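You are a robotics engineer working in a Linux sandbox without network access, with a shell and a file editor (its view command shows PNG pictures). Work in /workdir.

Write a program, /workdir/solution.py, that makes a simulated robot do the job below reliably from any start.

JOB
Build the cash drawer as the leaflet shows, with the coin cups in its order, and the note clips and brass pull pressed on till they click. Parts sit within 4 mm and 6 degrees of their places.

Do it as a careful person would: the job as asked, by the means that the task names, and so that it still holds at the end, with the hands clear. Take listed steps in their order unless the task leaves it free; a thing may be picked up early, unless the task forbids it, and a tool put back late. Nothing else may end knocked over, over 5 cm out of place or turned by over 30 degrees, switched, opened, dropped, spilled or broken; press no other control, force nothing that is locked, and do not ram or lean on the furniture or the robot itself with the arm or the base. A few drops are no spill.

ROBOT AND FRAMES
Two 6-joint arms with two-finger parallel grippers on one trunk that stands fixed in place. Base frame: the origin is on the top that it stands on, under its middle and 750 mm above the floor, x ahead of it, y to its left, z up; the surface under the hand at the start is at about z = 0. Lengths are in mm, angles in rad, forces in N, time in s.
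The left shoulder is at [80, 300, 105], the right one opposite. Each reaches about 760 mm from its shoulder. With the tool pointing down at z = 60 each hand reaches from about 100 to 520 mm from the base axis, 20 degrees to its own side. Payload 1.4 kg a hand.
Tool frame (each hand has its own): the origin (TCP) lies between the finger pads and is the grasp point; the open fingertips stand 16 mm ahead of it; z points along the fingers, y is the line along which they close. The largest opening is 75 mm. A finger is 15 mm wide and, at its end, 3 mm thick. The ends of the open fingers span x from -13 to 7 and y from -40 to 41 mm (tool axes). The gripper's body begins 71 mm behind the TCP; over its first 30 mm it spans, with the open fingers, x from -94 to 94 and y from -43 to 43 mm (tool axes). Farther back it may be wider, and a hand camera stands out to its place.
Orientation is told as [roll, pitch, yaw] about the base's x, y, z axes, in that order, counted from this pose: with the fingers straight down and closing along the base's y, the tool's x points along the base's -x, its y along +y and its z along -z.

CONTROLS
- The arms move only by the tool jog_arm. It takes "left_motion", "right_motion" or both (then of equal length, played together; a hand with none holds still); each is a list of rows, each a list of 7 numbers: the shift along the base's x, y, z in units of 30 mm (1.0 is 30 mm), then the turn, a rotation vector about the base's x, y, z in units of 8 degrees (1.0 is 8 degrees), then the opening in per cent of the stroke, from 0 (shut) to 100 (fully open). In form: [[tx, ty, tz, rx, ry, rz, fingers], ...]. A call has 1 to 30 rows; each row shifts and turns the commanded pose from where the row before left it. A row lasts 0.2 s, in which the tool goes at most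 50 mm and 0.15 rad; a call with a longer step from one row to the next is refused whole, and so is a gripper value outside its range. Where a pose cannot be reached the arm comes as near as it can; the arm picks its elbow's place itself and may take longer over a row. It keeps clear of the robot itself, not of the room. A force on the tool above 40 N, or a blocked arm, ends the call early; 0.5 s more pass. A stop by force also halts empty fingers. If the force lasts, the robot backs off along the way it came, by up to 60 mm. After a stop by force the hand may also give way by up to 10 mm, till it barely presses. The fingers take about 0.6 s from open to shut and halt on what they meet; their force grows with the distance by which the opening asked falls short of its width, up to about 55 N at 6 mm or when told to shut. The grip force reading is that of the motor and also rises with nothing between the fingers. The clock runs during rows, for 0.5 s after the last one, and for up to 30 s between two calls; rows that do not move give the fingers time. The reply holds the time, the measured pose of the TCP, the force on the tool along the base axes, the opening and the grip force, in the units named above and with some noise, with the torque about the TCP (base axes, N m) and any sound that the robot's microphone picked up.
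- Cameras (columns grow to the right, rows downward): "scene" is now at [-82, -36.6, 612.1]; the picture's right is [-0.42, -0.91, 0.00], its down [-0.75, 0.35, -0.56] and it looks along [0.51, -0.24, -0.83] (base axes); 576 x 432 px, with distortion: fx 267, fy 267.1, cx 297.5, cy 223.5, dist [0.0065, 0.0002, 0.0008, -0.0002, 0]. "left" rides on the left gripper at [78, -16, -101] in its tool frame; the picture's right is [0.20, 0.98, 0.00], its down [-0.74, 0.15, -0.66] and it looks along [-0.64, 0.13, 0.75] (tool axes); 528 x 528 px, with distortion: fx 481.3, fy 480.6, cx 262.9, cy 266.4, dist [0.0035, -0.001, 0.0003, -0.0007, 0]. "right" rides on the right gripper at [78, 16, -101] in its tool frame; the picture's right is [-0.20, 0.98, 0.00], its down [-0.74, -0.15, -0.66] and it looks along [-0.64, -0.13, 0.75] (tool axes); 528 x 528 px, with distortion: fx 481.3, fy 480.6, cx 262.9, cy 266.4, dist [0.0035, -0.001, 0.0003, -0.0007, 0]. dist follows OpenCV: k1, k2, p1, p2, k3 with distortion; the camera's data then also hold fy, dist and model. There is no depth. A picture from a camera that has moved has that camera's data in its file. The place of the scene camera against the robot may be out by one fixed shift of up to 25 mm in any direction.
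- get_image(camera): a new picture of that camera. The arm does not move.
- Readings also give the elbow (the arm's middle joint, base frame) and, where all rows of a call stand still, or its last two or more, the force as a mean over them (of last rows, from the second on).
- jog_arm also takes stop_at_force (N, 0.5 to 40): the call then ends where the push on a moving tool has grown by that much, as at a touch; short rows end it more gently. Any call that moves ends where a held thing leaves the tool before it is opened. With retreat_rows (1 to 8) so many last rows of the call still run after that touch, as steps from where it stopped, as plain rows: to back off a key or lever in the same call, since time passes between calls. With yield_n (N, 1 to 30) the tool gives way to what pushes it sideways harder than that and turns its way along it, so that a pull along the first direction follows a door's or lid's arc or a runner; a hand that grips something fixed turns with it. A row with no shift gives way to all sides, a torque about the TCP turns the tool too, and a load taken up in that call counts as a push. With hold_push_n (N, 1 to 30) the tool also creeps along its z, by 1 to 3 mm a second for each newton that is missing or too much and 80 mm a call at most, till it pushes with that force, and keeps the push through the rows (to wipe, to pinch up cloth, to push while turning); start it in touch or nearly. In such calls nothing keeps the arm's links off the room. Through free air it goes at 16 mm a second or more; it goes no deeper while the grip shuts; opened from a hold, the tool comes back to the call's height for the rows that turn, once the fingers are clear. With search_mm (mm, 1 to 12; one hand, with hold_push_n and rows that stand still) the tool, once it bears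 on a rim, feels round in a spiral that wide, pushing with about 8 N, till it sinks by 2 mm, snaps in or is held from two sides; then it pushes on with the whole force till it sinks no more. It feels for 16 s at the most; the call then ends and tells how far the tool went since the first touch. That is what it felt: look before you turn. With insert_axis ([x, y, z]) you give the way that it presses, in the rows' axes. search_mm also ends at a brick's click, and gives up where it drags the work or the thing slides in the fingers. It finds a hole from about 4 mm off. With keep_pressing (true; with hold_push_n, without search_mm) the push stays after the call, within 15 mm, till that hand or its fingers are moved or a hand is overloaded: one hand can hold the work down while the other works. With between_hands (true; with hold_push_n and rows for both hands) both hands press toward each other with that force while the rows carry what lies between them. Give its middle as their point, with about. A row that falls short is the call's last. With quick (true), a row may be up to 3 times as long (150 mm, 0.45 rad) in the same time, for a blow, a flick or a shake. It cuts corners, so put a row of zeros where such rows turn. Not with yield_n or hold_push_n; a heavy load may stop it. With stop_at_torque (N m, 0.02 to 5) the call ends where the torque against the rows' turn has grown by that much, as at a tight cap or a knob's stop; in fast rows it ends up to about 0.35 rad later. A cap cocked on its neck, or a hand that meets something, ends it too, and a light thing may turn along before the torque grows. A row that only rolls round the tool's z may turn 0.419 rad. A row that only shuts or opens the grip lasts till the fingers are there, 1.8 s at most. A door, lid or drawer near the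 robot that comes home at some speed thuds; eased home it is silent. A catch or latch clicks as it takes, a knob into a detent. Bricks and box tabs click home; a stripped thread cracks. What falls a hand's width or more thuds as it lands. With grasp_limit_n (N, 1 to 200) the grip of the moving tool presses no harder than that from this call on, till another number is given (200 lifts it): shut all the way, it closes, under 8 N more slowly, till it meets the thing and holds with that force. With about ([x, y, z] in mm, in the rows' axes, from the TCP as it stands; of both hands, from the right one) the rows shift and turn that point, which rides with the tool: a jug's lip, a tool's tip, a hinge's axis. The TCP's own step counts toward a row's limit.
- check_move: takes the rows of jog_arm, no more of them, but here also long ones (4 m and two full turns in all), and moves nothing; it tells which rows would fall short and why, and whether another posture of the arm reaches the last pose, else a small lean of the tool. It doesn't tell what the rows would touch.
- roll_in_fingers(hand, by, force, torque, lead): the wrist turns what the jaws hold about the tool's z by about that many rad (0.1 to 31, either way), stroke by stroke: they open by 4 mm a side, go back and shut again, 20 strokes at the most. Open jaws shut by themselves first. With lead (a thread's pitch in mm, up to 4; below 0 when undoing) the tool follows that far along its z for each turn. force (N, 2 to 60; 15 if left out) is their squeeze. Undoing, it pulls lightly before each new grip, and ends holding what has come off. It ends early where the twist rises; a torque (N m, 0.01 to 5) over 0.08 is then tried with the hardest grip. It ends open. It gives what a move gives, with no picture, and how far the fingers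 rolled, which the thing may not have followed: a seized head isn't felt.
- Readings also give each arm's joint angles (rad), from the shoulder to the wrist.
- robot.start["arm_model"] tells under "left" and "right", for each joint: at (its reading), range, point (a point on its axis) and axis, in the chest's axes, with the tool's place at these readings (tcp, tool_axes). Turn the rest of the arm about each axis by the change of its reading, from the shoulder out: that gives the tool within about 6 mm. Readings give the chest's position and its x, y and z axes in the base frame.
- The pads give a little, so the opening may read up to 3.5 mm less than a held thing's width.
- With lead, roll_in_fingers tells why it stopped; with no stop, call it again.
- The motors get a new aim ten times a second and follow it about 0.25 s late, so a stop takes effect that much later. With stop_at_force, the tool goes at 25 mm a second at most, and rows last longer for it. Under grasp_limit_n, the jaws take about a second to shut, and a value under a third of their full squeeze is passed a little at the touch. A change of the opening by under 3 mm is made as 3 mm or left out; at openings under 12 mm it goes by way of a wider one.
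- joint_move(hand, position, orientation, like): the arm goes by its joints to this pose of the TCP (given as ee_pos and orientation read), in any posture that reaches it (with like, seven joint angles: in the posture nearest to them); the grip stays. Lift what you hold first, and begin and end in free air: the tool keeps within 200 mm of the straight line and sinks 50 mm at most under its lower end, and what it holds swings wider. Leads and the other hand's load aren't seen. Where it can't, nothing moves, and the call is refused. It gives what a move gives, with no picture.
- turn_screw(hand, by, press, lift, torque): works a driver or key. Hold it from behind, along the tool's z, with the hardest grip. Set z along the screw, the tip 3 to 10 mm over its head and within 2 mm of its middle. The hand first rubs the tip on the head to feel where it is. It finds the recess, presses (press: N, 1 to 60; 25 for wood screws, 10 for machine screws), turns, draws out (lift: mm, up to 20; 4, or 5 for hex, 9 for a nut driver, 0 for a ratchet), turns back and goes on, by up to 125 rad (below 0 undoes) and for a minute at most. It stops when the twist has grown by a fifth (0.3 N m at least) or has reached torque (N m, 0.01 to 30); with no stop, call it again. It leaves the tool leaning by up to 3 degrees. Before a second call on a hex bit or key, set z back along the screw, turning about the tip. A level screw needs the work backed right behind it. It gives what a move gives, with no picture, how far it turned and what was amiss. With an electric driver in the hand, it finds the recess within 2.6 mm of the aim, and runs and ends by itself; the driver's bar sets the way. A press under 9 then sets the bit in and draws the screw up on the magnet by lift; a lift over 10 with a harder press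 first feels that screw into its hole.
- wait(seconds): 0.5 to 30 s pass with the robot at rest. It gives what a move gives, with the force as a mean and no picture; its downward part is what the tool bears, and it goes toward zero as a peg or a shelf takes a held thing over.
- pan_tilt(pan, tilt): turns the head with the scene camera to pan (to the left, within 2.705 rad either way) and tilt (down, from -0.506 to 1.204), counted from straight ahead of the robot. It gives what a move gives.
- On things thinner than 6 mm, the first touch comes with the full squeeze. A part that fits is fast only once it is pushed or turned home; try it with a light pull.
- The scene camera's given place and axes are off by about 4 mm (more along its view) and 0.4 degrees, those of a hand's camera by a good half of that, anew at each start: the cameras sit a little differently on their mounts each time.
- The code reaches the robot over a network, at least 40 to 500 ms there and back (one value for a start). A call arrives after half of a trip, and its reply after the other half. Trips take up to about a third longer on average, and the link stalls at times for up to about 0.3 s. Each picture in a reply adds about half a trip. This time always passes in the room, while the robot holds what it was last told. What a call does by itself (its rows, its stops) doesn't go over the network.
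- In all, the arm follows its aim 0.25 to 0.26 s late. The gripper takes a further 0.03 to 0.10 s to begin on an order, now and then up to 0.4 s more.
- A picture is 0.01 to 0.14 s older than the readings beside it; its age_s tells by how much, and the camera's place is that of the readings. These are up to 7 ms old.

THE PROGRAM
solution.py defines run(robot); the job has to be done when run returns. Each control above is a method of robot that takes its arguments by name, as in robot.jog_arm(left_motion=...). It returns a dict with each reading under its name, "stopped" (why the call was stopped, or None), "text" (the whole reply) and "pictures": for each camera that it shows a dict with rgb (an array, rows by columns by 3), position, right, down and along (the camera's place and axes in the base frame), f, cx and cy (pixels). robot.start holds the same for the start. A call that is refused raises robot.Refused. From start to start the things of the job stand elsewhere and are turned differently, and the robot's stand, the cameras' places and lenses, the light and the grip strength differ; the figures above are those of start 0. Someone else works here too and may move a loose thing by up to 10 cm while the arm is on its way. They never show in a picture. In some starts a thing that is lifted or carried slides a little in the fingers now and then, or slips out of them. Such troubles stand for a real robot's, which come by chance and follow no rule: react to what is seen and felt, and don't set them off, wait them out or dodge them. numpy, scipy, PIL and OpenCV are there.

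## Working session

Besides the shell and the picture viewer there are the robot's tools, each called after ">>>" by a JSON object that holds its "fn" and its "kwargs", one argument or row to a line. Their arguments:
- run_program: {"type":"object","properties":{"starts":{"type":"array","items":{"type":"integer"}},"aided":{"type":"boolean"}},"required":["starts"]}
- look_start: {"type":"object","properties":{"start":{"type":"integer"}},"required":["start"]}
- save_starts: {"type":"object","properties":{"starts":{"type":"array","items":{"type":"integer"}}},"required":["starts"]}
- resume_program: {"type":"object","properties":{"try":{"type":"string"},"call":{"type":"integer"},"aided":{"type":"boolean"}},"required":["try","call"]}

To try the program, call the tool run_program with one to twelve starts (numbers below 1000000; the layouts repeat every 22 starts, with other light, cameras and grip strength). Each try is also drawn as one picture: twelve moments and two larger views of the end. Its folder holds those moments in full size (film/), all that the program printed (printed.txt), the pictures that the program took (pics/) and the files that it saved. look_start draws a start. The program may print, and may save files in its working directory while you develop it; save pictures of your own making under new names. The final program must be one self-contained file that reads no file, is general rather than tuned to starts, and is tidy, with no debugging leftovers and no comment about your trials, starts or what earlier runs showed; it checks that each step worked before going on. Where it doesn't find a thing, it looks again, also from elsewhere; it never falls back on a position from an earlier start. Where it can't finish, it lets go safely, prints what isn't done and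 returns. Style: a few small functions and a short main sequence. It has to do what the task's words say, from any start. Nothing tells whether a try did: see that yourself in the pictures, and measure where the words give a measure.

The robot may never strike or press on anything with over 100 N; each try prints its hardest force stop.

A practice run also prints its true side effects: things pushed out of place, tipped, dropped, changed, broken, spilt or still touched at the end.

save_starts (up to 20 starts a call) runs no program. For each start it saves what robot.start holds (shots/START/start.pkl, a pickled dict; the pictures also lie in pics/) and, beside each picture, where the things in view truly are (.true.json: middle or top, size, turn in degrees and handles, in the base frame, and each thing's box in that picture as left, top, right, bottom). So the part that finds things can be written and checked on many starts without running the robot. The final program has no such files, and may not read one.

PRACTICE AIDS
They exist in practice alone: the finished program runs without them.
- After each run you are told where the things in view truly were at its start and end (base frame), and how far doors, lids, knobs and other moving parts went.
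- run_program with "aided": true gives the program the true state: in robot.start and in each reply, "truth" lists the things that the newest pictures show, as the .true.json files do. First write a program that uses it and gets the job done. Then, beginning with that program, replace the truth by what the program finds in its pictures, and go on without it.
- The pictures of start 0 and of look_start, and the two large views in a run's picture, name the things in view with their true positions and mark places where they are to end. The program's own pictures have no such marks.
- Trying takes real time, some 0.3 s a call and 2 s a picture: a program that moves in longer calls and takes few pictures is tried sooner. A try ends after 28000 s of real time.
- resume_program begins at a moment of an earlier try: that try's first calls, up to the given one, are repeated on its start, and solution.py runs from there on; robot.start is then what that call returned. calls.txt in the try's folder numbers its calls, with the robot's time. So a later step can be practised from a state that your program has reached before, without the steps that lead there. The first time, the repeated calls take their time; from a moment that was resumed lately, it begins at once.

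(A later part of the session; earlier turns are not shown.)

View /workdir/tmp/a.png

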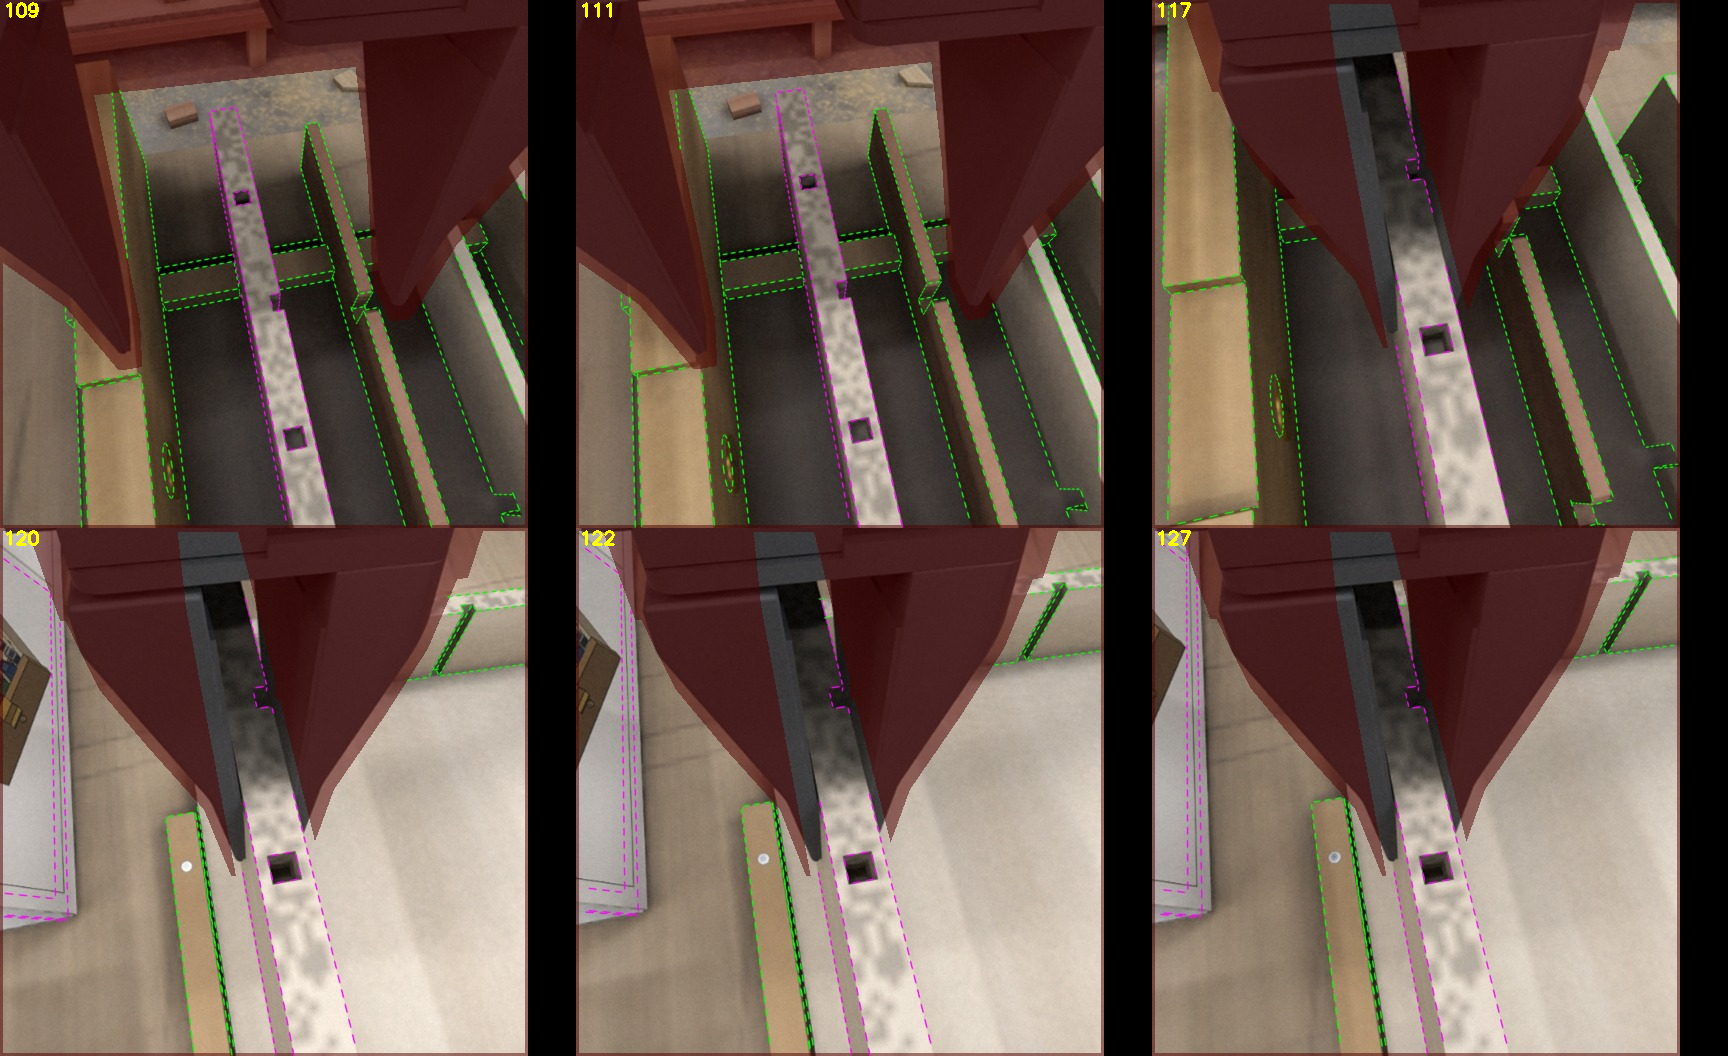

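```bash
cd /workdir; ls; wc -l src/*.py; cat src/a_geometry.py src/b_parts.py
```

```text
__pycache__
ba.py
bfit.py
build.py
data.py
dev.py
e1.py
e2.py
ex.py
fake.py
geo.py
hd.py
kin.py
lag.py
lg.sh
mfit.py
mon.sh
mont.py
ms.py
old
ortho.py
ov.py
pics
runs
rv.py
shots
sol.py
solution.py
src
st.py
st2.py
start0
sub.py
t1.py
t10.py
t11.py
t12.py
t2.py
t3.py
t4.py
t5.py
t6.py
t7.py
t8.py
t9.py
tmp
vis.py
why.py
x1.py
x10.py
x11.py
x12.py
x13.py
x14.py
x15.py
x16.py
x17.py
x2.py
x3.py
x4.py
x5.py
x6.py
x7.py
x8.py
x9.py
z.py
  140 src/a_geometry.py
  163 src/b_parts.py
  308 src/c_arm.py
  254 src/d_vision.py
  201 src/e_world.py
  334 src/f_finding.py
  181 src/g_planning.py
  242 src/h_handling.py
  109 src/i_main.py
 1932 total
"""Builds the cash drawer of the leaflet with two arms.

Every thing is a solid model whose edges are matched to the camera pictures. One Kalman filter
holds the places of all things, the cameras and the errors of the arms. Lengths are in mm.
"""
import itertools
import re
from contextlib import suppress
from functools import lru_cache
from types import SimpleNamespace

import cv2
import numpy as np
from scipy.optimize import linear_sum_assignment
from scipy.spatial import ConvexHull
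from scipy.spatial.transform import Rotation


class Trouble(Exception):
    """A step did not work."""


class Stopped(Trouble):
    """The robot ended a move early."""


# ---------------------------------------------------------------- poses and solids

def pose(x=0, y=0, z=0, roll=0, pitch=0, yaw=0):
    """A 4x4 pose from a place and angles in degrees."""
    T = np.eye(4)
    T[:3, :3] = Rotation.from_euler('xyz', [roll, pitch, yaw], degrees=True).as_matrix()
    T[:3, 3] = x, y, z
    return T


def from_twist(twist):
    """Poses from shifts and rotation vectors."""
    twist = np.array(twist, float)
    T = np.broadcast_to(np.eye(4), twist.shape[:-1] + (4, 4)).copy()
    T[..., :3, :3] = Rotation.from_rotvec(twist[..., 3:]).as_matrix()
    T[..., :3, 3] = twist[..., :3]
    return T


def to_twist(T):
    return np.r_[T[:3, 3], Rotation.from_matrix(T[:3, :3]).as_rotvec()]


def inv(T):
    return np.linalg.inv(T)


def turn_between(T, other):
    """The angle between two poses, in degrees."""
    return np.degrees(norm(to_twist(inv(T) @ other)[3:]))


def apply(T, points):
    return np.asarray(points, float) @ np.swapaxes(T[..., :3, :3], -1, -2) + T[..., None, :3, 3]


def skew(v):
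    return np.cross(np.eye(3), v)


def adjoint(T):
    R = T[:3, :3]
    return np.block([[R, skew(T[:3, 3]) @ R], [np.zeros((3, 3)), R]])


def norm(v):
    return np.linalg.norm(v, axis=-1)


def box(x0, x1, y0, y1, z0, z1):
    return np.array(list(itertools.product((x0, x1), (y0, y1), (z0, z1))), float)


def rod(a, b, radius, sides=8):
    a, b = np.array(a, float), np.array(b, float)
    u, v = np.linalg.svd([b - a])[2][1:]
    turn = np.arange(sides)[:, None] * 2 * np.pi / sides
    ring = radius * (u * np.cos(turn) + v * np.sin(turn))
    return np.r_[a + ring, b + ring]


def mirrored(*solids):
    return [np.array(solid) * [1, side, 1] for solid in solids for side in (1, -1)]


class Shape:
    """A union of convex solids, with flat marks drawn on it."""

    def __init__(self, solids, marks=()):
        self.solids = [np.array(corners, float) for corners in solids]
        self.planes, edges = [], []
        for corners in self.solids:
            planes = ConvexHull(corners).equations
            planes = planes[np.unique(planes.round(3) + 0.0, axis=0, return_index=True)[1]]
            on = (np.abs(corners @ planes[:, :3].T + planes[:, 3]) < 0.02).astype(int)
            self.planes.append(planes)
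            edges += list(corners[np.argwhere(np.triu(on @ on.T, 1) >= 2)])
        self.solid_edges = len(edges)
        for mark in marks:
            edges += list(np.stack([mark, np.roll(mark, 1, axis=0)], axis=1))
        self.edges = np.array(edges, float)
        self.corners = np.vstack(self.solids)
        self.middle = (self.corners.min(0) + self.corners.max(0)) / 2
        self.radius = norm(self.corners - self.middle).max()
        self.skins = {}

    def edge_pieces(self, step):
        """Middles and half-lengths of pieces of the edges, and the edge that each is on."""
        start, run = self.edges[:, 0], self.edges[:, 1] - self.edges[:, 0]
        count = np.maximum(1, np.round(norm(run) / step)).astype(int)
        edge = np.repeat(np.arange(len(count)), count)
        share = (np.concatenate([np.arange(n) for n in count]) + 0.5) / count[edge]
        return start[edge] + run[edge] * share[:, None], (run / count[:, None])[edge] / 2, edge

    def gap(self, points, far=30.0):
        """Distance of points from the shape, negative inside it and at most `far`."""
        gaps = np.full(points.shape[:-1], far)
        near = (np.abs(points - self.middle) < np.ptp(self.corners, axis=0) / 2 + far).all(-1)
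        if near.any():
            gaps[near] = np.min([(planes[:, :3] @ points[near].T + planes[:, 3:]).max(0) for planes in self.planes], 0)
        return np.minimum(gaps, far)

    def skin(self, step):
        """Points all over the surface, about a step apart."""
        if step not in self.skins:
            points = [self.corners]
            for corners in self.solids:
                for a, b, c in corners[ConvexHull(corners).simplices]:
                    n = int(max(norm([a - b, b - c, c - a])) / step * 1.5) + 1
                    i, j = np.nonzero(np.add.outer(np.arange(n + 1), np.arange(n + 1)) <= n)
                    points.append(a + np.outer(i / n, b - a) + np.outer(j / n, c - a))
            points = np.vstack(points)
            self.skins[step] = points[np.unique(np.floor(points / step), axis=0, return_index=True)[1]]
        return self.skins[step]


# ---------------------------------------------------------------- the things of the job
# In each thing's own frame x points to the drawer's back, y to its left and z up.

def case_shape():
    def tail(z, x, neck, wide):
        return [[-103.5, 141 + s * neck, z] for s in (1, -1)] + [[x, 141 + s * wide, z] for s in (1, -1)]
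    return Shape([box(-103.5, 111.5, -140, 140, 0, 8)] + mirrored(
        box(-103.5, 111.5, 140, 147, 0, 60), box(-103.5, -45.8, 135, 140, 8, 60),
        box(-39.2, 86.65, 135, 140, 8, 60), box(99.35, 111.5, 135, 140, 8, 60),
        tail(0, -111.5, 4, 6) + tail(56, -111.5, 4, 6), tail(56, -111.5, 4, 6) + tail(60, -108.4, 2.4, 4.4)))


def rack_shape():
    teeth = (-112, -94), (-86, -56), (-48, -18), (-10, 21), (35, 70), (90, 112.5)
    return Shape([box(-112, 112.5, -94, 94, 0, 6)] + mirrored(*(box(*tooth, 71, 85, 6, 16.8) for tooth in teeth)))


def back_shape():
    holes = [box(-3.15, 3.15, y - 3.15, y + 3.15, 26, 26)[[0, 2, 6, 4]] for y in (-92, 0, 92)]
    return Shape([box(-2.1, 6, -139, 139, -26, 26), box(-6, -2.1, -42.7, 42.7, -26, 26)]
                 + mirrored(box(-6, -2.1, 49.3, 139, -26, 26)), holes)


def slab(axis, half, *outline):
    """A prism from an outline in the upright plane along x (axis 0) or y (axis 1)."""
    return [[(u, v, z), (v, u, z)][axis] for u, z in outline for v in (half, -half)]


def rail_shape():
    middle = slab(1, 3, (-42.5, -0.5), (42.5, -0.5), (42.5, 14), (41, 17), (-41, 17), (-42.5, 14))
    return Shape([box(-3, 3, -139, 139, -17, -0.5), middle]
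                 + mirrored(slab(1, 3, (49.5, -0.5), (139, -0.5), (139, 17), (51, 17), (49.5, 14))))


def divider_shape():
    return Shape([slab(0, 3, (-96.5, -5.7), (-39.55, -5.7), (-39.55, -20), (-41.05, -23), (-96.5, -23)),
                  slab(0, 3, (96.5, -5.7), (-32.45, -5.7), (-32.45, -20), (-30.95, -23), (96.5, -23)),
                  box(-96.5, 96.5, -3, 3, -5.7, 11), slab(0, 3, (-28, 11), (96.5, 11), (96.5, 23), (-12, 23))])


def front_shape():
    sockets = [box(9, 9, y - 4.5, y + 4.5, -35, 19)[[0, 1, 3, 2]] for y in (-141, 141)]
    keyhole = rod([-9, 0, 0], [-10, 0, 0], 9, 12)[:12]
    return Shape([box(-9, 9, -158, 158, -35, 30)] + mirrored(box(-9, 9, 25.7, 158, 30, 35)), sockets + [keyhole])


def cup_shape():
    def ring(a, b, cut, z):
        half = np.array([[a, b - cut, z], [a - cut, b, z], [cut - a, b, z], [-a, b - cut, z]])
        return np.r_[half, half * [-1, -1, 1]]
    rings = [ring(28, 21, 3, 30), ring(26, 19, 2, 30), ring(26.7, 19, 3, 0), ring(24.7, 17, 2, 0)]
    walls = [np.vstack([r[[i - 1, i]] for r in rings]) for i in range(8)]
    return Shape(walls + [np.r_[rings[3], ring(24.7, 17, 2, 2)], box(25, 28, -14.2, 14.2, 30, 54)])


def clip_shape():
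    head = np.r_[box(-6.5, 6.5, -12, 12, 1.5, 17.1), box(-5.6, 5.6, -12.9, 12.9, 1.5, 17.1), box(-5.6, 5.6, -12, 12, 0.6, 18)]
    peg = np.r_[box(-2.9, 2.9, -2.9, 2.9, -7.3, 0.6), box(-1.5, 1.5, -1.5, 1.5, -10.4, -10.4)[::2]]
    wire = [-6.5, 9.1, 8.2], [-21.1, 9.1, 7.3], [-81.7, 9.1, -46.1]
    return Shape([head, peg, rod([-81.7, -12.8, -46.1], [-81.7, 12.8, -46.1], 3.9, 12)]
                 + mirrored(rod(*wire[:2], 0.8, 4), rod(*wire[1:], 0.8, 4)))


def pull_shape():
    return Shape([box(-11.6, 11.6, -25, 25, 0, 2.2), box(9.2, 11.6, -25, 25, -16.3, 0),
                  box(-11.6, -9.2, -25, 25, -14.1, 0), box(-24, -9.2, -25, 25, -16.3, -14.1)])


def leaflet_shape():
    cells = [box(0, 0, y, y + 102, z, z + 89) for y in (-204, -102, 0, 102) for z in (96, 185)]
    cells += [box(0, 0, y, y + 204, 7, 96) for y in (-204, 0)]
    return Shape([apply(LEAFLET_FACE, box(0, 2, -213.5, 213.5, 0, 304))], [apply(LEAFLET_FACE, c[[0, 1, 3, 2]]) for c in cells])


@lru_cache(maxsize=None)
def finger_shape(opening, grow=0.0):
    def section(z, x0, x1, inner, outer):
        return [[x, opening / 2 + y, z] for x in (x0 - grow, x1 + grow) for y in (inner - grow / 4, outer + grow)]
    cuts = [section(15.5 + grow, -5, 5.6, 0, 2.6), section(-14.5, -26, 6, 0, 7.2),
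            section(-36, -50, 6.2, 1.2, 16), section(-51, -95, 6.3, 2, 21.5), section(-70, -95, 6.3, 2, 24)]
    slider = box(-95, 10, -opening / 2 - 25, opening / 2 + 25, -80, -65)
    return Shape(mirrored(*(a + b for a, b in zip(cuts, cuts[1:]))) + [slider])


def grasps(place, width, tilts, shifts=(0,), back=0, cost=0.0, seats=True, squeeze=200):
    """Grasps that close along the y of `place` and come down its z, tilted about y, shifted along x and drawn back.

    seats: whether the part can be fitted with them; squeeze: the most that the fingers may press, in N.
    """
    return [SimpleNamespace(pose=place @ pose(shift, pitch=tilt) @ pose(z=back, yaw=flip) @ TOOL_DOWN, width=width,
                            cost=cost + (shift / 25) ** 2, seats=seats, squeeze=squeeze)
            for tilt in tilts for shift in shifts for flip in (0, 180)]


def side_grasps(places, width, depth, shifts=(0,), squeeze=200):
    """Grasps for a part that has fallen over, with the fingertips going `depth` past each place."""
    backs = {tilt: 15.5 + (5.6 * abs(np.sin(np.radians(tilt))) - depth) / np.cos(np.radians(tilt)) for tilt in range(-30, 31, 15)}
    return [grasp for place in places for tilt, back in backs.items()
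            for grasp in grasps(place, width, [tilt], shifts, back, seats=False, squeeze=squeeze)]


def both_sides(place):
    return [place @ side for side in ON_SIDES]


class Kind:
    """A sort of thing.

    rests: the ways it can lie on the table, the upright one first; propped: ways it may lie on something.
    entry: the height over its place at which it first meets the drawer; slack: the x at which it has most room there.
    lumps: the solids that bear its colour, if not all.
    """

    def __init__(self, shape, weight=0.0, holds=(), rests=(), entry=0, propped=(), lumps=(), slack=0.0, clicks=False):
        self.shape, self.weight, self.grasps, self.entry, self.slack, self.clicks = shape, weight, holds, entry, slack, clicks
        self.rests, self.propped = [pose(z=-apply(rest, shape.corners)[:, 2].min()) @ rest for rest in rests], list(propped)
        self.lumps = [shape.solids[k] for k in lumps] or [shape.corners]
        self.painted = Shape([shape.solids[k] for k in lumps] or shape.solids)


TOOL_DOWN = pose(pitch=180)
LEAFLET_FACE = pose(pitch=32.3)
LEANS = range(-24, 25, 8)
UPRIGHT, ON_SIDES, ON_ENDS = [pose()], [pose(roll=90), pose(roll=-90)], [pose(pitch=90), pose(pitch=-90)]
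JIG = Kind(Shape([box(112.8, 127.8, -69.5, 69.5, 0, 11.5), box(-119.5, -104.5, -69.5, 69.5, 0, 5.4)]
                 + mirrored(box(-68.3, 68.3, 148.1, 163.1, 0, 11.5))))
CASE = Kind(case_shape())
RACK = Kind(rack_shape())
HOLDER = Kind(Shape([box(-7, 7, -70, 70, 0, 51), box(-58, -42, -134.5, -79.5, 0, 30)]))
LEAFLET = Kind(leaflet_shape())
BACK = Kind(back_shape(), 1.1,
            grasps(pose(z=12, yaw=90), 12, LEANS, (-20, 0, 20)) + side_grasps(both_sides(pose(yaw=90)), 52, 4, (-20, 20)),
            UPRIGHT + ON_ENDS, 52)
RAIL = Kind(rail_shape(), 0.35,
            grasps(pose(z=6, yaw=90), 6, LEANS, (-20, 0, 20)) + side_grasps(both_sides(pose(yaw=90)), 34, 2.3, (-20, 20)),
            UPRIGHT + ON_ENDS, 52)
DIVIDER = Kind(divider_shape(), 0.3, grasps(pose(-16, z=10), 6, LEANS, (0, 8)) + side_grasps(both_sides(pose(28)), 46, 2.3),
               UPRIGHT + ON_SIDES, 52, slack=-0.8)
FRONT = Kind(front_shape(), 2.7,
             grasps(pose(z=16, yaw=90), 18, LEANS, (-15, 0, 15)) + side_grasps(both_sides(pose(z=-2.5, yaw=90)), 65, 6, (-17, 17)),
             UPRIGHT + ON_ENDS, 54, slack=-1.0)
CUP = Kind(cup_shape(), 0.15,
           grasps(pose(26.5, z=52, yaw=90), 3, LEANS) + grasps(pose(26.5, z=52, yaw=90), 3, (-48, -36, 36, 48), cost=2, seats=False)
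           + grasps(pose(z=26), 42, range(-45, 46, 15), cost=4, seats=False, squeeze=20)
           + side_grasps(both_sides(pose(z=12, pitch=90)), 55, 0, squeeze=20)
           + side_grasps([pose(z=12, pitch=pitch) for pitch in (90, 180, -90)], 40, 2, squeeze=20),
           UPRIGHT + ON_SIDES + ON_ENDS + [pose(pitch=204)], 68)
CLIP = Kind(clip_shape(), 0.15,
            grasps(pose(z=19), 25.6, range(-40, 33, 8)) + side_grasps(both_sides(pose(-81.7, 0, -46.1, pitch=-41)), 7.8, 7),
            [pose(pitch=25.7)] + ON_SIDES + [pose(pitch=219)], 10.4, [pose(z=50)], lumps=(0, 2), clicks=True)
PULL = Kind(pull_shape(), 0.4,
            grasps(pose(z=5, yaw=90), 23.2, range(-40, 41, 8), (-12, 0, 12)) + grasps(pose(-5, z=4), 50, LEANS, cost=2)
            + side_grasps([pose(-8, z=-5, pitch=180), pose(z=-3, pitch=-90)], 50, 6) + side_grasps(both_sides(pose(z=-3, pitch=90)), 23.2, -16),
            UPRIGHT + ON_ENDS[:1] + [pose(pitch=180), pose(pitch=-53)] + ON_SIDES, 21.3, [pose(z=32)], clicks=True)

HAND = Shape([box(-95, 12, -44, 44, -101, -71), rod([-44, 0, -101], [-44, 0, -190], 40), box(68, 104, -34, 34, -128, -92),
              box(-10, 68, -24, 24, -145, -105)])
DRAWER = Shape([box(-140, 128, -165, 165, 0, 76)])
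STAND = Shape([rod([0, 0, 0], [0, 0, 25], 55), rod([0, 0, 0], [-135, 0, 560], 30)] + mirrored(box(22, 98, 196, 404, 0, 3)))
BENCHES = Shape([box(158, 600, 62, 1200, 70, 101), box(240, 600, 62, 1200, 0, 190),
                 box(100, 155, 420, 1200, 0, 44), box(62, 155, 390, 1200, 0, 18)])
```

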